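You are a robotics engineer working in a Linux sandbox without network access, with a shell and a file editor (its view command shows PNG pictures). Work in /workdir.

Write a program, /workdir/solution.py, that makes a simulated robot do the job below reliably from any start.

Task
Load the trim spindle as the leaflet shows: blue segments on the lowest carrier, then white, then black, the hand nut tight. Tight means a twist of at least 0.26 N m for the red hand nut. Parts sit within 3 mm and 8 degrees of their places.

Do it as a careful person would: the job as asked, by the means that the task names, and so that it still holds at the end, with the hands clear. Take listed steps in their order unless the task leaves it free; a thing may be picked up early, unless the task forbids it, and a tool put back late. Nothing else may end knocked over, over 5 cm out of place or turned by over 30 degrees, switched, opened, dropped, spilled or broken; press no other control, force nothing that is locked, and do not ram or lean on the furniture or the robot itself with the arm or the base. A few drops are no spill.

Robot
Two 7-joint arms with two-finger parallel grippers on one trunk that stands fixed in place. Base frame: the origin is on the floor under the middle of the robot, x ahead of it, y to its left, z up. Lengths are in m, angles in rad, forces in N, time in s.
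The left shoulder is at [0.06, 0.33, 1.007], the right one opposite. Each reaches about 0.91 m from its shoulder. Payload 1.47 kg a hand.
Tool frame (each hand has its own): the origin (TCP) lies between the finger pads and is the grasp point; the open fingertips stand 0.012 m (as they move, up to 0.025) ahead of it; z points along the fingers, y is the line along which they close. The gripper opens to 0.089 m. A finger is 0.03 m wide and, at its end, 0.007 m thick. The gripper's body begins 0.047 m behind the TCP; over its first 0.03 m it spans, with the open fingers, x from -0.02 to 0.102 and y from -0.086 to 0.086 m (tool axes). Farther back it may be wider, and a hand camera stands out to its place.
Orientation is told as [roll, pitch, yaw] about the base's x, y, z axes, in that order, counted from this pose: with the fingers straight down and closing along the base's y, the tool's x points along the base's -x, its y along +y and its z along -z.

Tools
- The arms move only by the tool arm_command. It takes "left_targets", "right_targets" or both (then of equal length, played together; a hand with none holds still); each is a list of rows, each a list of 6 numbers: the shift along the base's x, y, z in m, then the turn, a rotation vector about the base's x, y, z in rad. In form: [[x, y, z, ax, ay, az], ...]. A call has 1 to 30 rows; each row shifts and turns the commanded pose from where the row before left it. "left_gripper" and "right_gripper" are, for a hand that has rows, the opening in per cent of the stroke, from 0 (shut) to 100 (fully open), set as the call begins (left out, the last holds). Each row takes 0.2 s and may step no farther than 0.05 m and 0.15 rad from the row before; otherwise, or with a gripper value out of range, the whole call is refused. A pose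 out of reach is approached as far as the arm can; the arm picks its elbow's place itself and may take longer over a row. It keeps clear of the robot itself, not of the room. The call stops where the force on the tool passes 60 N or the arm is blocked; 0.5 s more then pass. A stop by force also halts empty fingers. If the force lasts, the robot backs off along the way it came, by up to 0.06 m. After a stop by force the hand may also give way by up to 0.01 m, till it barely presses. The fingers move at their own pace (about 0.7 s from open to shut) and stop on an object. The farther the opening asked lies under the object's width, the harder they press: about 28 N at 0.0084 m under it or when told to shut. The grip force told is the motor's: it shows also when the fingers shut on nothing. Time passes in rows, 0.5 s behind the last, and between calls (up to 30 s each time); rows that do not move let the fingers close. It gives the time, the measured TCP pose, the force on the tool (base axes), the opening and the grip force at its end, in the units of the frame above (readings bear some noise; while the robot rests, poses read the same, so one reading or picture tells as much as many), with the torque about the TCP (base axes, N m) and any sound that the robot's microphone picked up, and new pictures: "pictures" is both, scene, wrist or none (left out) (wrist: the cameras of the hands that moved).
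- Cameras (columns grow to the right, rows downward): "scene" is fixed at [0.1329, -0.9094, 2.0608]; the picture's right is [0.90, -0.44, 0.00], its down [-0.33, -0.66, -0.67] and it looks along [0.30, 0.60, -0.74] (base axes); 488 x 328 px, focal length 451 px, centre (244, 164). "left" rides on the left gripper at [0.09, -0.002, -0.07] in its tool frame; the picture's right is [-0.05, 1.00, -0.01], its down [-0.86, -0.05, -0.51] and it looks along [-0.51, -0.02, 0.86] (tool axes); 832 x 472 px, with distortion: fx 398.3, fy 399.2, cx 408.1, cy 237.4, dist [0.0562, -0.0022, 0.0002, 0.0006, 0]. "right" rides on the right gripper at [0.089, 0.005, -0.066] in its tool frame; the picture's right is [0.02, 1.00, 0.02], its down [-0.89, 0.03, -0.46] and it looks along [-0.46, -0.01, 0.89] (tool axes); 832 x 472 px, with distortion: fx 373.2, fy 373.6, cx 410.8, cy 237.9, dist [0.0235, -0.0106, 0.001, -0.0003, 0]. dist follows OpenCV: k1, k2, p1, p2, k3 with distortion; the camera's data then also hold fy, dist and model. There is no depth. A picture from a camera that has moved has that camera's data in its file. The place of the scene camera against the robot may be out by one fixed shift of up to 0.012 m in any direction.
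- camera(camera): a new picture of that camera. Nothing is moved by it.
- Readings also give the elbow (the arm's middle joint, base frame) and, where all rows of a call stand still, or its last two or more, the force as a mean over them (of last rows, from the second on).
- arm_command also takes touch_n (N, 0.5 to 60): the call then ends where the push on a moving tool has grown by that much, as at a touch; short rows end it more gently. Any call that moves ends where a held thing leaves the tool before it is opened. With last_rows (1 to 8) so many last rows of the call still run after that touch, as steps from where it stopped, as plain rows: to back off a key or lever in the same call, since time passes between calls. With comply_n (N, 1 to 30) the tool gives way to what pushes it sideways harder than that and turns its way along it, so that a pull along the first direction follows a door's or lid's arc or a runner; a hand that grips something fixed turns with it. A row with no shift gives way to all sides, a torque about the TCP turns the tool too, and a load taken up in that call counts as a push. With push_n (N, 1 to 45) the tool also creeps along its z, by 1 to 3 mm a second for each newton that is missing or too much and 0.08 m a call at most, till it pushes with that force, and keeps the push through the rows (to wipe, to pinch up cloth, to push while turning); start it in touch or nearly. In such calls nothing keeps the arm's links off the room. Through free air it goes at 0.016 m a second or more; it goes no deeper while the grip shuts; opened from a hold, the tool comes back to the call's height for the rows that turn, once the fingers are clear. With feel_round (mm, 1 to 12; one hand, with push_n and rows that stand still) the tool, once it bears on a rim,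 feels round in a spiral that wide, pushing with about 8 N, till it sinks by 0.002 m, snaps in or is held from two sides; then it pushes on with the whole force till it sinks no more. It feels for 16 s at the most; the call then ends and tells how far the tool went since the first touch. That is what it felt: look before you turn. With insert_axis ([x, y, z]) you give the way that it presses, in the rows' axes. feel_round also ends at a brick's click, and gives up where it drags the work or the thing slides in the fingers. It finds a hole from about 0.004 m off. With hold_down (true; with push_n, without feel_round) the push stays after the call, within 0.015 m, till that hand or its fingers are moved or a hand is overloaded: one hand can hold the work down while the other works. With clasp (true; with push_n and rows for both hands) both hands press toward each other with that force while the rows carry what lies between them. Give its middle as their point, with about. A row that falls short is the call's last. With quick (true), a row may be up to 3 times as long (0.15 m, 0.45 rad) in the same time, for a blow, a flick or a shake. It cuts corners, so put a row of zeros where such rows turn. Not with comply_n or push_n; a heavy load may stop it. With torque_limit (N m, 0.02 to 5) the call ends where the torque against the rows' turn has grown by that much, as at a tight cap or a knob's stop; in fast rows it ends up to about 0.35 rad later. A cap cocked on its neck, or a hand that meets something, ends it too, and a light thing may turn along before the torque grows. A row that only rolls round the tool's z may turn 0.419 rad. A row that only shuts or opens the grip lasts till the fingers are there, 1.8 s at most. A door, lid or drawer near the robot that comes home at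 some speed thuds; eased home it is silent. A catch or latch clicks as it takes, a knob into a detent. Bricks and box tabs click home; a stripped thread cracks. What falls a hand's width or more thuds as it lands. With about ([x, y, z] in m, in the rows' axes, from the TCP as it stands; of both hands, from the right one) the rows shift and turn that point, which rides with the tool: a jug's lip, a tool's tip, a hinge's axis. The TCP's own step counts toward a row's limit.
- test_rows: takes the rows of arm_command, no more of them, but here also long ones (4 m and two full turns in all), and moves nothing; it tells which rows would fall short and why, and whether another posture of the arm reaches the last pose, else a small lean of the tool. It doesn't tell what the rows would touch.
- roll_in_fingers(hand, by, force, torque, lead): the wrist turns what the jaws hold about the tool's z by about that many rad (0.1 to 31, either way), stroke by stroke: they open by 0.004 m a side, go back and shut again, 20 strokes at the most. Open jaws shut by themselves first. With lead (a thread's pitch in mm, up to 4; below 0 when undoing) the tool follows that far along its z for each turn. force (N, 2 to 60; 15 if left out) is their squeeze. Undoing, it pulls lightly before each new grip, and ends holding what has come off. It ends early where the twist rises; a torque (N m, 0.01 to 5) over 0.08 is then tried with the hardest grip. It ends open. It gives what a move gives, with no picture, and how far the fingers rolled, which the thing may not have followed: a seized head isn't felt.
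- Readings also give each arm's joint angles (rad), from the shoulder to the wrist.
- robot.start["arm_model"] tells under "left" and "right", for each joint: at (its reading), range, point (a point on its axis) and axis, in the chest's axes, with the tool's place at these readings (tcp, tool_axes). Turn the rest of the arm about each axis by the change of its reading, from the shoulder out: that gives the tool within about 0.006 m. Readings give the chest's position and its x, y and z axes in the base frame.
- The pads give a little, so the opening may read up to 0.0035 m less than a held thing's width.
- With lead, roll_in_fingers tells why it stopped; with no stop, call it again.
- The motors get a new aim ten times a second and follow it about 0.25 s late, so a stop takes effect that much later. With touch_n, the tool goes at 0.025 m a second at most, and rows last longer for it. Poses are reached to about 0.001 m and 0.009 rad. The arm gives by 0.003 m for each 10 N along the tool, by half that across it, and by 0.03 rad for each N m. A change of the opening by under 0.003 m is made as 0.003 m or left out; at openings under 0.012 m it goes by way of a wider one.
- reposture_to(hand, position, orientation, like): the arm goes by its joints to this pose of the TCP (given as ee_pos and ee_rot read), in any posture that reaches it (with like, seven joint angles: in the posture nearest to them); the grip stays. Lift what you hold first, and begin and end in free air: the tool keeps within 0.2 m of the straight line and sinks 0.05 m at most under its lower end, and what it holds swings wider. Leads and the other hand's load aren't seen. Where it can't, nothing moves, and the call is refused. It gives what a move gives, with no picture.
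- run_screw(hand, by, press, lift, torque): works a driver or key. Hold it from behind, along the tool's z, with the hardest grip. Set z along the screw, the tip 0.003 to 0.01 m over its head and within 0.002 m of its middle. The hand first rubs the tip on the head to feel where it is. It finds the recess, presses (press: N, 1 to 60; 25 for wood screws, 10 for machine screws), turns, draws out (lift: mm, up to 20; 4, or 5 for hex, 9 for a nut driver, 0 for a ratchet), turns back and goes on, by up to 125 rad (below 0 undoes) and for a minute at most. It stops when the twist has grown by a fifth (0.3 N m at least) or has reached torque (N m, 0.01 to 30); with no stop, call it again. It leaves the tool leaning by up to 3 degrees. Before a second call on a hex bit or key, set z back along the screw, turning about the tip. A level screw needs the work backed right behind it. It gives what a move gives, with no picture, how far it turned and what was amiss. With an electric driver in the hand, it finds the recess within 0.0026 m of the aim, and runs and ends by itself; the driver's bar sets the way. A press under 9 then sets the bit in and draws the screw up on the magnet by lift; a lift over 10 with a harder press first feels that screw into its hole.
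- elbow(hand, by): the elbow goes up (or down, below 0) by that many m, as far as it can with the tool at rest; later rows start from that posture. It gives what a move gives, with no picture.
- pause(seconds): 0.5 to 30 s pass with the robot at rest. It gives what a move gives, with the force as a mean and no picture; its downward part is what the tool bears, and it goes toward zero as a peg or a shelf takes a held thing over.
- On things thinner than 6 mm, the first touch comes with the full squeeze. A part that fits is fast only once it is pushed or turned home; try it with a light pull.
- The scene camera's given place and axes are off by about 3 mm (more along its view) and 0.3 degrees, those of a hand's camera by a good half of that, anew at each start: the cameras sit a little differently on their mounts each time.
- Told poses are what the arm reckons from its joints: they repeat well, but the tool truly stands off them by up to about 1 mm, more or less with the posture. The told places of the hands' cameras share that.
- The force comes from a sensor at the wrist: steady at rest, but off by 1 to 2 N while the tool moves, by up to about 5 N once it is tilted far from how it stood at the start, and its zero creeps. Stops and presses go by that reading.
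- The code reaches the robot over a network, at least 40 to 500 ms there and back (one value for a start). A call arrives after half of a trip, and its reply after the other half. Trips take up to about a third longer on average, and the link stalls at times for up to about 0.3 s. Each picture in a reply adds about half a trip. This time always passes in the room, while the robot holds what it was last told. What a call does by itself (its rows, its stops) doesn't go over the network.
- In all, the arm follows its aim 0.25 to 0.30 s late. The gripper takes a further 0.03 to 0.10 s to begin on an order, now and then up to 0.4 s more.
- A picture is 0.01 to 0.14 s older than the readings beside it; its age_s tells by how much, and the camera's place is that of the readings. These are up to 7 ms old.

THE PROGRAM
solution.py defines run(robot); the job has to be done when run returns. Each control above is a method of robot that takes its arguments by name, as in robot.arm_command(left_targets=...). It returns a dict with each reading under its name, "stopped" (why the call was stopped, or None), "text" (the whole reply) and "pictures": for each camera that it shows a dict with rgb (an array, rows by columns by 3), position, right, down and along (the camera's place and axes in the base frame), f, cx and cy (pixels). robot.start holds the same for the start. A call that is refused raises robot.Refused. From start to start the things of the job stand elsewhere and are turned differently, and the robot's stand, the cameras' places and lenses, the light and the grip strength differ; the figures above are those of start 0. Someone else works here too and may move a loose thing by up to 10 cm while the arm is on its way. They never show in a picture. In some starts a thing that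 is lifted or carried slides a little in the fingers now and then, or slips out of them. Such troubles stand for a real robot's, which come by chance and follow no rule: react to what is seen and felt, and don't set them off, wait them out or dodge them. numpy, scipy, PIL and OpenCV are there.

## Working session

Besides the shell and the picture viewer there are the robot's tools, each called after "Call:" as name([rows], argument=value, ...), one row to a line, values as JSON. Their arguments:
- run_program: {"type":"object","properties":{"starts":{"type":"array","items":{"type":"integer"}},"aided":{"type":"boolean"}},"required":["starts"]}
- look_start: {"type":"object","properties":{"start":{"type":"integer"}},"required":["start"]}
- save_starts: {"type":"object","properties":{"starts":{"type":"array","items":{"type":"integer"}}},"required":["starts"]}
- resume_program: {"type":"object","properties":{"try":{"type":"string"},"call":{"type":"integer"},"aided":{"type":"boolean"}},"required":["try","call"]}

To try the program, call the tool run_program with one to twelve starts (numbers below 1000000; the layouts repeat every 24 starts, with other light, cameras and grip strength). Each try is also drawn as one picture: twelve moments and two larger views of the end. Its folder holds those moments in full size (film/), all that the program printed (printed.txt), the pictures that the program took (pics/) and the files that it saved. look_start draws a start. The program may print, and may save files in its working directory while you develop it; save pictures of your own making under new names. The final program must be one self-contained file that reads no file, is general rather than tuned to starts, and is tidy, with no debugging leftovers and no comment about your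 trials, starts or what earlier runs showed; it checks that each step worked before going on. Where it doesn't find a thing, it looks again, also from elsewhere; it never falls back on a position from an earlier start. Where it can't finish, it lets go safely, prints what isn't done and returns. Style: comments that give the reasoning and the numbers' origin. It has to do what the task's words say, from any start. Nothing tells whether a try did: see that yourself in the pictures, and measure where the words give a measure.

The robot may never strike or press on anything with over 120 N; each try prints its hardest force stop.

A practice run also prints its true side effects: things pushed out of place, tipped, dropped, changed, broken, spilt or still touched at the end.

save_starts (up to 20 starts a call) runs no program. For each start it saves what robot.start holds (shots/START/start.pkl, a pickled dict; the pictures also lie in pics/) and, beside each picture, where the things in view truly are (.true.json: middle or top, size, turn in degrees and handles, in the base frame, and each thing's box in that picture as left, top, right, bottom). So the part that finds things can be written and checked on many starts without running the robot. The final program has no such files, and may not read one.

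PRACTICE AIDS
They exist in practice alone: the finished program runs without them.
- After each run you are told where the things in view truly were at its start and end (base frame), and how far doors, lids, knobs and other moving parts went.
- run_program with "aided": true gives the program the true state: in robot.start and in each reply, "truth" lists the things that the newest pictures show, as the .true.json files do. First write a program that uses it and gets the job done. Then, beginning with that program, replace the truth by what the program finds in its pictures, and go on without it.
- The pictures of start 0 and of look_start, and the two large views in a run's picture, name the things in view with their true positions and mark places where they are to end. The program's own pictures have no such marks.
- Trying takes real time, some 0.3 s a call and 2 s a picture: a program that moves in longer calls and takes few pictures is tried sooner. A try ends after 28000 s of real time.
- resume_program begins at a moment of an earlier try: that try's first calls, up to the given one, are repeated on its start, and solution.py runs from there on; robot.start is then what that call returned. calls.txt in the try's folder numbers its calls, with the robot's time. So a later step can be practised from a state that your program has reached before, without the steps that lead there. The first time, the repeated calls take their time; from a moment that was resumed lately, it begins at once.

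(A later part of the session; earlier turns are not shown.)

```bash
cd /workdir && ls -la . src dev runs && cat src/a_geometry.py
```

```text
.:
total 40
drwxr-xr-x  8 agent agent 4096 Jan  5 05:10 .
drwxr-xr-x 22 root  root  4096 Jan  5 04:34 ..
drwxr-xr-x  2 agent agent 4096 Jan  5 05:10 dev
drwxr-xr-x  2 agent agent 4096 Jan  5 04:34 pics
drwxr-xr-x  6 agent agent 4096 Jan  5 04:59 runs
drwxr-xr-x 26 agent agent 4096 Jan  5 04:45 shots
-rw-r--r--  1 agent agent 7307 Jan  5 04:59 solution.py
drwxr-xr-x  2 agent agent 4096 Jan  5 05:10 src
drwxr-xr-x  3 agent agent 4096 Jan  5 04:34 start0

dev:
total 7112
drwxr-xr-x 2 agent agent    4096 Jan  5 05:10 .
drwxr-xr-x 8 agent agent    4096 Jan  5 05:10 ..
-rw-r--r-- 1 agent agent    2855 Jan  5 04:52 base.py
-rw-r--r-- 1 agent agent     624 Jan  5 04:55 cam.py
-rw-r--r-- 1 agent agent    2356 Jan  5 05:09 fing.py
-rw-r--r-- 1 agent agent  555996 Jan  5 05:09 m1.png
-rw-r--r-- 1 agent agent  983149 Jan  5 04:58 m2.png
-rw-r--r-- 1 agent agent    8387 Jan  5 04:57 meas.py
-rw-r--r-- 1 agent agent    3022 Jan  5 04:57 meas2.py
-rw-r--r-- 1 agent agent    3096 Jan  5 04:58 meas3.py
-rw-r--r-- 1 agent agent     441 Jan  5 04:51 mont.py
-rw-r--r-- 1 agent agent 2838367 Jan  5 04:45 scenes0.png
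-rw-r--r-- 1 agent agent 2833524 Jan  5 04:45 scenes1.png
-rw-r--r-- 1 agent agent    1297 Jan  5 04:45 survey.py
-rw-r--r-- 1 agent agent    2360 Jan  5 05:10 tdet.py
-rw-r--r-- 1 agent agent    3809 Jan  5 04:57 v_left.pkl
-rw-r--r-- 1 agent agent    4157 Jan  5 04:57 v_left2.pkl

runs:
total 24
drwxr-xr-x 6 agent agent 4096 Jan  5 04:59 .
drwxr-xr-x 8 agent agent 4096 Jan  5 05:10 ..
drwxr-xr-x 3 agent agent 4096 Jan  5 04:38 002_start1
drwxr-xr-x 4 agent agent 4096 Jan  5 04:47 004_start0
drwxr-xr-x 4 agent agent 4096 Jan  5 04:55 005_start0
drwxr-xr-x 4 agent agent 4096 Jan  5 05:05 006_start0

src:
total 36
drwxr-xr-x 2 agent agent  4096 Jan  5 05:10 .
drwxr-xr-x 8 agent agent  4096 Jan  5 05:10 ..
-rw-r--r-- 1 agent agent 10757 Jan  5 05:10 a_geometry.py
-rw-r--r-- 1 agent agent 12782 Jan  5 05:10 b_vision.py
"""Load the trim spindle in the leaflet's order: carrier, four blue segments, carrier,
four white, carrier, four black, then the hand nut, tight.

Everything is found with the hand cameras, by fitting the parts' edges to the pictures.
A part is looked at again just before it is gripped, and once more in the fingers
together with its place. Touch and a picture tell whether it went home. What lies where
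no hand can take it straight to its place is first set down somewhere handier.

Poses are 4 x 4 matrices in the base frame, lengths are in m and angles in rad.
"""
import copy
import itertools

import cv2
import numpy as np
from scipy import ndimage
from scipy.spatial.transform import Rotation

MM = 1e-3
DEG = np.pi / 180
QUARTER = np.pi / 2
HANDS = ("left", "right")
TIERS = ("blue", "white", "black")      # from the lowest carrier up


# ------------------------------------------------------------------------------- poses

def pose(shift=(0, 0, 0), turn=(0, 0, 0)):
    T = np.eye(4)
    T[:3, :3] = cv2.Rodrigues(np.array(turn, float))[0]
    T[:3, 3] = shift
    return T


def yawed(angle):
    return pose(turn=(0, 0, angle))


def raised(T, height):
    return pose((0, 0, height)) @ T


def apply(T, points):
    return np.asarray(points) @ T[:3, :3].T + T[:3, 3]


def local(T, points):
    return (np.asarray(points) - T[:3, 3]) @ T[:3, :3]


def turn_of(T):
    return Rotation.from_matrix(T[:3, :3]).as_rotvec()


def yaw_of(T):
    """The turn about the vertical that is left when any lean is taken out."""
    return np.arctan2(T[1, 0] - T[0, 1], T[0, 0] + T[1, 1])


def tilt_of(T):
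    return np.arccos(np.clip(T[2, 2], -1, 1))


def apart(A, B):
    """Distance between two poses as seen from above."""
    return np.hypot(*(A - B)[:2, 3])


def wrap(angle, period=2 * np.pi):
    return (angle + period / 2) % period - period / 2


def unit(v):
    return v / np.maximum(np.linalg.norm(v, axis=-1, keepdims=True), 1e-12)


inv = np.linalg.inv


# ------------------------------------------------------------------- the parts' shapes
# Sizes are in mm, measured in close pictures, for a set whose stand is 120 mm across.
# The whole set comes some per cent larger or smaller; that scale is found at run time.
# An edge is a row of samples, each with its place and its direction.

def polar(r, angle, z):
    return r * np.cos(angle), r * np.sin(angle), z


def arc(r, z, count, half=np.pi, middle=0.0):
    a = middle + half * ((np.arange(count) + 0.5) * 2 / count - 1)
    return np.c_[r * np.cos(a), r * np.sin(a), 0 * a + z, -np.sin(a), np.cos(a), 0 * a]


def line(p, q, count=5):
    p, q = np.array(p, float), np.array(q, float)
    along = np.linspace(0.15, 0.85, count)[:, None]     # corners blur, so they are left out
    return np.c_[p + (q - p) * along, np.tile(unit(q - p), (count, 1))]


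def square(half, z):
    corners = [polar(half * 2 ** 0.5, (k + 0.5) * QUARTER, z) for k in range(5)]
    return np.vstack([line(p, q) for p, q in zip(corners, corners[1:])])


# A segment is a band 10.7 wide round a radius of 48.8. Its end faces stand at 31.5 degrees
# to its middle and 3.85 off the centre. A pocket is the same band, grown by its play.
BAND_RADIUS, BAND_HALF, END_ANGLE, END_OFFSET = 48.8, 5.35, 31.5 * DEG, 3.85
POCKET_PLAY = 1.25
CHORD_X, CHORD = 44.05, 63.0        # where the band's outer corners lie, and how far apart


def band_corners(grown):
    """Radius and angle of the band's inner and outer corner."""
    radii = BAND_RADIUS - BAND_HALF - grown, BAND_RADIUS + BAND_HALF + grown
    return [(r, END_ANGLE + np.arcsin((END_OFFSET + grown) / r)) for r in radii]


def band(grown, z, middle=0.0):
    corners = band_corners(grown)
    sides = [arc(r, z, 16, 0.95 * a, middle) for r, a in corners]
    ends = [line(*[polar(r, middle + s * a, z) for r, a in corners]) for s in (1, -1)]
    return np.vstack(sides + ends)


def outside_band(r, angle):
    return np.maximum(abs(r - BAND_RADIUS) - BAND_HALF,
                      r * np.sin(np.minimum(abs(angle) - END_ANGLE, QUARTER)) - END_OFFSET)


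class Segment:
    """Origin: on the underside, midway between the outer corners; x points outward."""
    name = "segment"
    radius, height, grip_width = 33.0, 13.0, CHORD
    outline_z, period = 11.7, 2 * np.pi     # above the outline it has a chamfer
    rounds = []
    edges = np.vstack([band(0, 0), band(0, 11.7), band(-1.05, 13)]
                      + [line(polar(r, s * a, 0), polar(r, s * a, 11.7))
                         for r, a in band_corners(0) for s in (1, -1)])
    edges[:, 0] -= CHORD_X
    skin = arc(BAND_RADIUS, 13, 15, 30 * DEG)[:, :3] - (CHORD_X, 0, 0)

    @staticmethod
    def inside(x, y, z):
        off = outside_band(np.hypot(x + CHORD_X, y), np.arctan2(y, x + CHORD_X))
        return (z > 0) & (z < 13) & (off < np.interp(z, (11.7, 13), (0, -1.05)))


class Carrier:
    """A plate with four pockets, and a round hub with a square bore."""
    name = "carrier"
    radius, height, grip_width = 61.8, 32.0, 30.0
    outline_z, period = 6.3, QUARTER
    pocket_floor = 3.0
    rounds = [(14.75, 6.3, 31.2)]
    edges = np.vstack([arc(61.8, 0, 72), arc(61.8, 6.3, 96), arc(14.75, 6.3, 24),
                       arc(14.75, 31.2, 32), square(6.4, 31.2)]
                      + [band(POCKET_PLAY + grown, z, k * QUARTER)
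                         for k in range(4) for grown, z in ((0.15, 6.3), (0, 3))])
    skin = arc(34, 6.3, 24)[:, :3]

    @staticmethod
    def inside(x, y, z):
        r = np.hypot(x, y)
        off = outside_band(r, wrap(np.arctan2(y, x), QUARTER))
        plate = (r < 61.8) & (z < np.where(off < POCKET_PLAY + 0.15, 3, 6.3))
        return (z > 0) & (plate | (r < 14.7) & (z < 31.2)) & (np.maximum(abs(x), abs(y)) > 6.4)


class Stand:
    """A chamfered foot, a square post with a chamfered end, and an M8 stud."""
    name = "stand"
    radius, height, grip_width = 60.0, 126.0, 12.0
    outline_z, period = 12.0, QUARTER
    foot, shoulder = 16.0, 110.0
    rounds = [(3.8, 110, 125)]
    edges = np.vstack([arc(60, 0, 64), arc(60, 12, 80), arc(56, 16, 48), square(6, 16),
                       square(6, 108), square(4.1, 110), arc(3, 126, 10)]
                      + [line((x, y, 8), (x, y, 120), 24) for x in (6, -6) for y in (6, -6)])
    skin = arc(42, 16, 24)[:, :3]

    @staticmethod
    def inside(x, y, z):
        r = np.hypot(x, y)
        foot = (z < 16) & (r < np.interp(z, (12, 16), (60, 56)))
        post = (z < 110) & (np.maximum(abs(x), abs(y)) < np.interp(z, (108, 110), (6, 4.1)))
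        stud = (z < 126) & (r < np.interp(z, (125, 126), (3.75, 3)))
        return (z > 0) & (foot | post | stud)


class Nut:
    """A faceted knob, taken as round, on a narrower collar."""
    name = "nut"
    radius, height, grip_width = 18.1, 20.0, 37.0
    outline_z, period = 20.0, None
    pitch = 1.25                        # M8
    rounds = [(18.1, 9, 20)]
    edges = np.vstack([arc(18.1, 20, 56), arc(18.1, 9, 42), arc(4.15, 20, 20)])
    skin = arc(11, 20, 12)[:, :3]

    @staticmethod
    def inside(x, y, z):
        r = np.hypot(x, y)
        return (z > 0) & (z < 20) & (r > 4.15) & (r < np.where(z > 9, 18.05, 12))


class Fingertips:
    """The outline that the fully open fingers show their camera, in the tool frame."""
    radius, height = 55.0, 12.0
    rounds = []
    edges = np.vstack([edge for s in (1, -1) for edge in (
        line((-14, s * 44.4, 11.27), (14, s * 44.4, 11.27), 12),
        line((15, s * 46.2, 11.07), (15, s * 52, 11.07), 6),
        line((15, s * 51.96, -2), (15, s * 51.96, 12), 8),
        line((-14.58, s * 44.4, -18), (-14.58, s * 44.4, 10), 10))])

    @staticmethod
    def inside(x, y, z):
        return np.zeros(x.shape, bool)


class Part:
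    def __init__(self, shape, T, scale, colour=None):
        self.shape, self.T, self.scale, self.colour = shape, T, scale, colour

    def __str__(self):
        return f"{self.colour} segment" if self.shape is Segment else self.shape.name

    def at(self, T):
        return Part(self.shape, T, self.scale, self.colour)

    def size(self, nominal_mm):
        return np.multiply(nominal_mm, self.scale * MM)

    def points(self, nominal_mm):
        return apply(self.T, self.size(nominal_mm))

    def middle(self):
        return self.points((0, 0, self.shape.outline_z))

    def hull(self):
        """Points all over the part, for checking clearances."""
        return self.points(np.vstack([self.shape.edges[::2, :3], self.shape.skin]))

    def contains(self, points):
        p = local(self.T, points) / self.size(1)
        near = ((abs(p[..., 0]) < self.shape.radius) & (abs(p[..., 1]) < self.shape.radius)
                & (p[..., 2] < self.shape.height))
        near[near] = self.shape.inside(*p[near].T)
        return near


# -------------------------------------------------------------------- the hand's shape

STROKE = 0.0888
DOWN = pose(turn=(0, np.pi, 0))         # the tool's axes at roll = pitch = yaw = 0


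def fingertip(opening):
    """How far the tips stand ahead of the TCP. They swing on links of 55 mm, which gives
    the 12 mm (open) and 25 mm (at the most) that the robot's data name."""
    return np.sqrt(0.055 ** 2 - (opening / 2 - 0.0091) ** 2) - 0.030


def hand_boxes(opening):
    """The hand as boxes (low corner, high corner) in the tool frame, from the robot's data
    and from pictures that one hand took of the other. The first six move with the jaws."""
    half, tip = opening / 2 / MM, fingertip(opening) / MM
    jaw = [((-15, half, tip - 15), (15, half + 7.5, tip)),                  # fingertip
           ((-16, half, tip - 45), (16, half + 13, tip - 15)),              # finger
           ((-16, half - 3, tip - 100), (16, half + 50, tip - 42))]         # links
    mirrored = [((a[0], -b[1], a[2]), (b[0], -a[1], b[2])) for a, b in jaw]
    fixed = [((-23, -52, -78), (33, 52, -47)),                              # palm
             ((-38, -52, -160), (42, 52, -78)),                             # body
             ((-52, -18, -118), (-28, 18, -75)),                            # box on its back
             ((33, -10, -125), (70, 10, -80)),                              # camera's arm
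             ((65, -24, -100), (110, 24, -54)),                             # camera
             ((-55, -55, -290), (55, 55, -160))]                            # wrist
    return np.array(jaw + mirrored + fixed) * MM


def gap_to_boxes(points, boxes):
    """Each point's distance from the nearest box, along the axes; below 0 inside one."""
    gap = np.full(points.shape[:-1], np.inf)
    for low, high in boxes:
        off = np.maximum(low - points, points - high)
        gap = np.minimum(gap, np.maximum(np.maximum(off[..., 0], off[..., 1]), off[..., 2]))
    return gap
```

```bash
cd /workdir && cat src/b_vision.py && cat dev/tdet.py && cat dev/base.py
```

```text
# --------------------------------------------------------- fitting a part to a picture

class View:
    """A hand camera's picture, with the poses of the camera and the tool."""

    def __init__(self, picture, camera, tool, opening):
        self.camera, self.tool, self.opening = camera, tool, opening
        self.focal = np.array([picture["f"], picture.get("fy", picture["f"])])
        self.centre = np.array([picture["cx"], picture["cy"]])
        self.dist = picture.get("dist", np.zeros(5))
        self.rgb = cv2.GaussianBlur(np.asarray(picture["rgb"], np.float32), (0, 0), 0.6)
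        # An edge counts by half when it is three times as steep as the picture's grain.
        grain = np.median(np.linalg.norm(np.diff(self.rgb[::4], axis=1), axis=2))
        self.faint = max(5.0, 3 * grain)

    def from_tool(self):
        """The same picture, for things whose pose is told in the tool frame."""
        view = copy.copy(self)
        view.camera, view.tool = inv(self.tool) @ self.camera, np.eye(4)
        return view

    def project(self, points):
        c = local(self.camera, points)
        x, y = (np.clip(c[..., k] / np.maximum(c[..., 2], MM), -1.5, 1.5) for k in (0, 1))
        k1, k2, p1, p2, k3 = self.dist
        rr = x * x + y * y
        gain = 1 + rr * (k1 + rr * (k2 + rr * k3))
        return self.centre + self.focal * np.stack(
            [x * gain + 2 * p1 * x * y + p2 * (rr + 2 * x * x),
             y * gain + 2 * p2 * x * y + p1 * (rr + 2 * y * y)], axis=-1)

    def frames(self, pixels):
        """Whether pixels lie in the picture, and not right at its border."""
        return ((pixels > 5) & (pixels < np.array(self.rgb.shape[1::-1]) - 6)).all(-1)

    def sees(self, points, parts=()):
        """Whether points are in the picture and hidden by neither fingers nor parts."""
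        seen = self.frames(self.project(points))
        rays = self.camera[:3, 3] - points[seen]
        in_hand = local(self.tool, self.camera[:3, 3] - unit(rays)[:, None] * np.minimum(
            np.arange(0.06, 0.17, 0.004), np.linalg.norm(rays, axis=1)[:, None])[..., None])
        hidden = (gap_to_boxes(in_hand, hand_boxes(self.opening)[:6]) < MM).any(1)
        steps = points[seen, None] + unit(rays)[:, None] * np.geomspace(3e-4, 0.14, 48)[:, None]
        for part in parts:
            hidden |= part.contains(steps).any(1)
        seen[seen] = ~hidden
        return seen

    def sample(self, pixels, image=None):
        at = pixels.astype(np.float32).reshape(len(pixels), -1, 2)
        image = self.rgb if image is None else image
        values = cv2.remap(image, at, None, cv2.INTER_CUBIC, borderMode=cv2.BORDER_REPLICATE)
        return values.reshape(pixels.shape[:-1] + image.shape[2:])

    def colour(self, points):
        """The middling colour at those of the points that show; None if few do."""
        seen = self.sees(points)
        if seen.mean() < 0.35:
            return None
        return np.median(self.sample(self.project(points[seen])), axis=0) + 2


def spread(xy=0.0, z=0.0, tilt=0.0, yaw=0.0, scale=0.0):
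    """How far a guessed pose may be out (1 sigma), in mm and degrees."""
    return np.array([xy * MM, xy * MM, z * MM, tilt * DEG, tilt * DEG, yaw * DEG, scale])


def visible_edges(part, view, others):
    """For the part's edge samples that show: pixel, direction across the edge, and how far
    the edge moves that way for a shift, turn or growth of the part."""
    eye = local(part.T, view.camera[:3, 3]) / part.size(1)
    edges = [part.shape.edges]
    for r, low, high in part.shape.rounds:      # a round wall's outline depends on the eye
        half = np.arccos(min(1.0, r / np.hypot(*eye[:2])))
        for a in np.arctan2(eye[1], eye[0]) + np.array([half, -half]):
            edges.append(line(polar(r, a, low), polar(r, a, high)))
    edges = np.vstack(edges)
    points = part.points(edges[:, :3])
    seen = (view.frames(view.project(points)) if part.shape is Fingertips
            else view.sees(points, [part, *others]))
    edges, points = edges[seen], points[seen]
    pixels = view.project(points)
    moves = (view.project(points[:, None] + part.T[:3, :3].T * 1e-5) - pixels[:, None]) / 1e-5
    across = unit(np.einsum("nk,nkj->nj", edges[:, 3:], moves))[:, ::-1] * (-1, 1)
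    shift = np.einsum("nkj,nj->nk", moves, across)
    arm = part.size(edges[:, :3])
    return pixels, across, np.c_[shift, np.cross(arm, shift), (arm * shift).sum(1)]


def edges_near(view, pixels, across, steps):
    """The picture's edges on a short line across each sample: place and strength (0 to 1)."""
    lines = pixels[:, None] + across[:, None] * steps[:, None]
    along = across[:, None, ::-1] * (1.2, -1.2)
    colours = sum(view.sample(lines + k * along) for k in (-1, 0, 1)) / 3
    slope = np.linalg.norm(colours[:, 2:] - colours[:, :-2], axis=2)
    before, here, after = slope[:, :-2], slope[:, 1:-1], slope[:, 2:]
    peak = (here > before) & (here >= after) & (here > view.faint / 2)
    between = np.where(peak, (before - after) / (before - 2 * here + after - 1e-6), 0) / 4
    return steps[2:-2] + between, peak * here ** 2 / (here ** 2 + view.faint ** 2)


def fit(part, views, doubt, others=()):
    """Move the part, within `doubt` (see spread), till its edges lie on the pictures'.
    Returns how well the pictures bear them out, from 0 to 1."""
    free = doubt > 0
    moved = np.zeros(free.sum())        # in units of the doubt
    for searching in (True, False):
        samples = [(view, *visible_edges(part, view, others)) for view in views]
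        samples = [s for s in samples if len(s[1]) >= 20]
        if not samples:
            return 0.0
        slope = np.vstack([s[3] for s in samples])[:, free] * doubt[free]
        reach = 6 + searching * min(50, int(2.5 * np.linalg.norm(slope, axis=1).max()))
        steps = np.arange(-reach, reach + 0.1, 0.5)
        place, strength = map(np.vstack, zip(*(edges_near(*s[:3], steps) for s in samples)))
        seeds = likely_moves(slope, strength, reach) if searching else [0 * moved]
        strongest = np.argsort(-strength, axis=1)[:, :4 + reach // 4]
        place, strength = (np.take_along_axis(a, strongest, 1) for a in (place, strength))
        results = [settle(slope, place, strength, seed, moved) for seed in seeds]
        support, move = max(results, key=lambda r: r[0] - 0.002 * r[1] @ r[1])
        moved += move
        change = np.zeros(7)
        change[free] = move * doubt[free]
        part.T = part.T @ pose(change[:3], change[3:6])
        part.scale *= 1 + change[6]
    return support


def likely_moves(slope, strength, reach):
    """Of many moves spread over the doubt, the few that bring most samples near an edge."""
    blur = max(2.0, reach / 8)
    near = ndimage.gaussian_filter1d(ndimage.maximum_filter1d(strength, int(2 * blur) + 1), blur)
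    moves = np.random.default_rng(0).normal(size=(1500, slope.shape[1]))
    rows = np.arange(0, len(slope), 1 + len(slope) // 400)
    columns = np.rint(2 * moves @ slope[rows].T).astype(int) + near.shape[1] // 2
    score = near[rows, np.clip(columns, 0, near.shape[1] - 1)].mean(1)
    return [0 * moves[0], *moves[np.argsort(-score)[:8]]]


def settle(slope, place, strength, move, moved):
    """Least squares that draws each sample to the edges near it, ever more narrowly."""
    for width in (2.5, 2, 1.5, 1.2, 1, 0.8, 0.7, 0.7, 0.7):     # pixels
        pull = strength * np.exp(-0.5 * ((place - (slope @ move)[:, None]) / width) ** 2)
        total = pull.sum(1)
        weighted = slope.T * total / (total + 0.3) / (2 * width) ** 2
        aim = (pull * place).sum(1) / (total + 1e-9)
        move = np.linalg.solve(weighted @ slope + np.eye(len(move)), weighted @ aim - moved)
    return pull.max(1).mean(), move


# ----------------------------------------------------------- finding parts in a picture

SUPPORTED = 0.42        # a true part's edges are borne out by 0.5 to 0.8, chance ones less


def looks_like(part, view):
    """The name of the part's colour. It is judged against the bench round the part, which
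    takes out the light and the camera's cast."""
    own = view.colour(part.points(part.shape.skin))
    bench = view.colour(part.points(arc(part.shape.radius + 12, 0, 32)[:, :3]))
    if own is None or bench is None:
        return None
    red, green, blue = own / bench
    if red > 1.6 * blue:
        return "red"                    # the carriers' orange and the nut's red alike
    if blue > 1.6 * red:
        return "blue"
    return "white" if green > 1.2 else "black"


COLOURS = {Segment: TIERS, Carrier: ("red",), Nut: ("red",), Stand: ("black",)}


def outline_matches(view, shape, bench, scale):
    """Poses on the bench where the picture has the shape's level outline, the best first.
    The picture is laid flat at the outline's height, where the outline has its true form."""
    cell = 1.5 * MM
    side = np.arange(-0.5, 0.5, cell)   # farther off, the view is too slanted
    x, y = view.camera[0, 3] + side, view.camera[1, 3] + side
    z = bench + shape.outline_z * scale * MM

    def pixels_of(xs, ys):
        return view.project(np.stack(np.broadcast_arrays(xs[:, None], ys, z), axis=-1))

    framed = ndimage.binary_dilation(view.frames(pixels_of(x[::10], y[::10])))
    if not framed.any():
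        return []
    x, y = x[framed.any(1).repeat(10)[:len(x)]], y[framed.any(0).repeat(10)[:len(y)]]
    pixels = pixels_of(x, y)
    pixels_per_cell = cell * view.focal[0] / (view.camera[2, 3] - z)
    flat = view.sample(pixels, cv2.GaussianBlur(view.rgb, (0, 0), 0.3 * pixels_per_cell))
    slope = (cv2.Sobel(flat, -1, 0, 1) + 1j * cv2.Sobel(flat, -1, 1, 0)) / 8
    # Squaring doubles the angle, so it is all one which side of an edge is the brighter.
    field = (slope ** 2).sum(2) / ((abs(slope) ** 2).sum(2) + view.faint ** 2)
    field *= view.frames(pixels)

    outline = shape.edges[(shape.edges[:, 2] == shape.outline_z) & (shape.edges[:, 5] == 0)]
    half = int(shape.radius * scale * MM / cell) + 2
    yaws = np.arange(0, shape.period, 7.5 * DEG) if shape in (Segment, Carrier) else [0.0]
    scores = []
    for yaw in yaws:
        at = (outline[:, 0] + 1j * outline[:, 1]) * np.exp(1j * yaw) * scale * MM / cell
        direction = (outline[:, 3] + 1j * outline[:, 4]) * np.exp(1j * yaw)
        kernel = np.zeros((2 * half + 1, 2 * half + 1), np.complex64)
        np.add.at(kernel, tuple(np.rint([at.real, at.imag]).astype(int) + half),
                  -direction ** 2 / len(at))
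        scores.append(sum(cv2.filter2D(f(field), -1, f(kernel), borderType=cv2.BORDER_CONSTANT)
                          for f in (np.real, np.imag)))
    scores = np.array(scores)
    best = scores.max(0)
    peaks = np.argwhere((best == ndimage.maximum_filter(best, 5)) & (best > 0.42))
    matches = [(best[i, j], pose((x[i], y[j], bench), (0, 0, yaws[scores[:, i, j].argmax()])))
               for i, j in peaks]
    return sorted(matches, key=lambda match: -match[0])


def overlap(a, b):
    """Whether two finds take up the same room, so that they can't both be true."""
    room = [part.size(9 if part.shape is Segment else part.shape.radius - 6) for part in (a, b)]
    return apart(a.T, b.T) < sum(room)


def find_parts(view, bench, scale, shapes=(Carrier, Stand, Nut, Segment)):
    """The parts that stand upright on the bench in this picture, each with its support."""
    found = []
    for shape in shapes:
        finds = []
        for _, T in outline_matches(view, shape, bench, scale)[:60 if shape is Segment else 10]:
            part = Part(shape, T, scale)
            if (any(overlap(part, other) for _, other in found)
                    or looks_like(part, view) not in COLOURS[shape]
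                    or view.sees(part.hull()).mean() < (0.85 if shape is Segment else 0.55)):
                continue
            support = fit_on_bench(part, view)
            part.colour = looks_like(part, view)
            if support > SUPPORTED and part.colour in COLOURS[shape]:
                finds.append((support, part))
        for support, part in sorted(finds, key=lambda find: -find[0]):
            if not any(overlap(part, other) for _, other in found):
                found.append((support, part))
    return found


def fit_on_bench(part, view):
    """Fit a part of which the outline has been found."""
    support = fit(part, [view], spread(xy=2, z=0.7, yaw=3 if part.shape.period else 0))
    if part.shape is Stand:             # its round foot doesn't tell how the post is turned
        trials = [part.at(part.T @ yawed(a * DEG)) for a in range(-30, 60, 15)]
        supports = [fit(trial, [view], spread(xy=0.5, z=0.3, yaw=4)) for trial in trials]
        support, part.T = max(supports), trials[np.argmax(supports)].T
    return support
import sys,time,pickle
exec(open('/workdir/src/a_geometry.py').read()); exec(open('/workdir/src/b_vision.py').read())
from survey import truth
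def mk(P,st,h):
    cam=np.eye(4); cam[:3,:3]=np.array([P['right'],P['down'],P['along']]).T; cam[:3,3]=P['position']
    tool=pose(st[h+'_ee_pos'],Rotation.from_euler('xyz',st[h+'_ee_rot']).as_rotvec())@DOWN
    return View(P,cam,tool,st[h+'_width'])
if __name__=='__main__':
  rows=[];offs=[];t0=time.time()
  for s in range(24):
    st=pickle.load(open(f'../shots/{s}/start.pkl','rb')); T=truth(s); z0=T[0]['foot_top_z'][0]; sc=[t for t in T if 'stand' in t['name']][0]['size'][0]/.12
    for h in HANDS:
        v=mk(st['pictures'][h],st,h); f=Part(Fingertips,np.eye(4),1); su=fit(f,[v.from_tool()],spread(xy=2,z=2)); offs.append([*(-f.T[:3,3]*1e3),su,v.faint])
        v.camera=v.tool@inv(f.T)@inv(v.tool)@v.camera
        F=find_parts(v,z0,sc); got=set()
        for su,p in F:
            c=[t for t in T if p.shape.name in t['name'] and np.hypot(*(t['centre'][:2]-p.T[:2,3]))<.005]
            ratio=v.colour(p.points(p.shape.skin))/v.colour(p.points(arc(p.shape.radius+12,0,32)[:,:3]))
            if c:
                t=c[0]; got.add(id(t)); dy=wrap(yaw_of(p.T)/DEG-90-t['yaw'],360 if p.shape is Segment else 90)
                rows.append((t['name'],su,*((p.T[:2,3]-t['centre'][:2])*1e3),dy,*ratio,ratio[0]/ratio[2]))
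                if abs(dy)>5 or (p.shape is Segment and p.colour not in t['name']): print(s,h,'WRONG',p,t['name'],round(dy),round(su,2),ratio.round(2))
            elif p.shape is Nut: rows.append(('nut',su,*p.T[:2,3],0,*ratio,ratio[0]/ratio[2]))
            else: print(s,h,'FALSE',p,p.T[:2,3].round(3),round(su,2))
        for t in T:
            sh=Segment if 'seg' in t['name'] else Carrier if 'car' in t['name'] else Stand
            p=Part(sh,pose([*t['centre'][:2],z0],(0,0,(t['yaw']+90)*DEG)),sc)
            if id(t) not in got and v.sees(p.hull()).mean()>.95 and apart(p.T,v.camera)<.4: print(s,h,'MISS',t['name'],t['centre'],round(fit_on_bench(p,v),2),looks_like(p,v))
  print(time.time()-t0); np.set_printoptions(precision=2,suppress=True,linewidth=150)
  print(np.mean(offs,0),np.std(offs,0),np.min(offs,0),np.max(offs,0))
  for n in sorted({r[0] for r in rows}):
    a=np.array([r[1:] for r in rows if r[0]==n]); print(n,len(a)); print(np.percentile(a,[0,50,100],axis=0))
import numpy as np, cv2, pickle
from scipy.spatial.transform import Rotation as Rot
R0=np.diag([-1.,1.,-1.])
SH={'left':np.array([0.06,0.33]),'right':np.array([0.06,-0.33])}
def wrap(a): return (a+np.pi)%(2*np.pi)-np.pi
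def rv(v): return Rot.from_rotvec(v).as_matrix()
def R_of(rpy): return Rot.from_euler('xyz',rpy).as_matrix()@R0
def tool(yaw,pitch=0,roll=0): return R_of([roll,pitch,yaw])
def split(R):
    z=R[:,2]; ax=np.cross([0,0,-1],z); s=np.linalg.norm(ax)
    lean=ax/s*np.arctan2(s,-z[2]) if s>1e-9 else np.zeros(3)
    M=rv(-lean)@R@R0
    return np.arctan2(M[1,0],M[0,0]),lean
class Bot:
    def __init__(s,robot):
        s.r=robot; s.last=robot.start; s.truth=robot.start.get('truth')
    def p(s,h): return np.array(s.last[h+'_ee_pos'],float)
    def R(s,h): return R_of(s.last[h+'_ee_rot'])
    def rows(s,h,rows,grip=None,tag='',**kw):
        a={h+'_targets':[[float(x) for x in r] for r in rows]}
        if grip is not None: a[h+'_gripper']=float(grip)
        return s.got(h,s.r.arm_command(**a,**kw),tag)
    def got(s,h,L,tag=''):
        s.last=L; s.truth=L.get('truth')
        ex={k:v for k,v in L.items() if k not in s.r.start and 'allow' not in k}
        print(tag,h[0],L[h+'_ee_pos'],L[h+'_ee_rot'],'F',L[h+'_force'],'T',L[h+'_wrist_torque'],'w',L[h+'_width'],L[h+'_gripper_force'],'q',np.round(L[h+'_joint angles'],2).tolist(),L['stopped'] or '',ex or '')
        return L
    def move(s,h,p=None,R=None,grip=None,step=0.04,n=None,**kw):
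        p0,Ra=s.p(h),s.R(h)
        p=p0 if p is None else np.array(p,float)
        if R is None: R=Ra
        y0,l0=split(Ra); y1,l1=split(R)
        az=lambda q: np.arctan2(*(q[:2]-SH[h])[::-1])
        sg=1 if h=='left' else -1
        q=sg*s.last[h+'_joint angles'][6]-(az(p)-az(p0))
        dy=wrap(q+y1-y0)-q
        n=n or int(max(1,np.ceil(np.linalg.norm(p-p0)/step),np.ceil((abs(dy)+np.linalg.norm(l1-l0))/0.14)))
        rows=[];Rp=Ra
        for i in range(1,n+1):
            t=i/n; Rn=rv(l0+(l1-l0)*t)@tool(y0+dy*t)
            rows.append([*((p-p0)/n),*Rot.from_matrix(Rn@Rp.T).as_rotvec()]); Rp=Rn
        for i in range(0,n,30): L=s.rows(h,rows[i:i+30],grip,**kw)
        print('      err mm',np.round((s.p(h)-p)*1e3,1),'mrad',np.round(Rot.from_matrix(s.R(h)@R.T).as_rotvec()*1e3))
        return L
    def grip(s,h,g): return s.rows(h,[[0]*6],g,tag='grip')
    def pic(s,h,name):
        L=s.r.camera(camera=h)
        P=dict(L['pictures'][h]); P['state']={k:v for k,v in s.last.items() if k!='pictures'}; P['truth']=L.get('truth'); P['hand']=h
        pickle.dump(P,open(f'{name}.pkl','wb'))
        return L
    def look(s,h,at,yaw,pitch,dist,name):
        R=tool(yaw,pitch); c=np.array([0.09,0,-0.07]); d=np.array([-0.38,0,0.92])
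        s.move(h,np.array(at)-R@(c+d*dist),R); s.pic(h,name)
    def thing(s,name): return [t for t in s.truth if name in t['name']]
```

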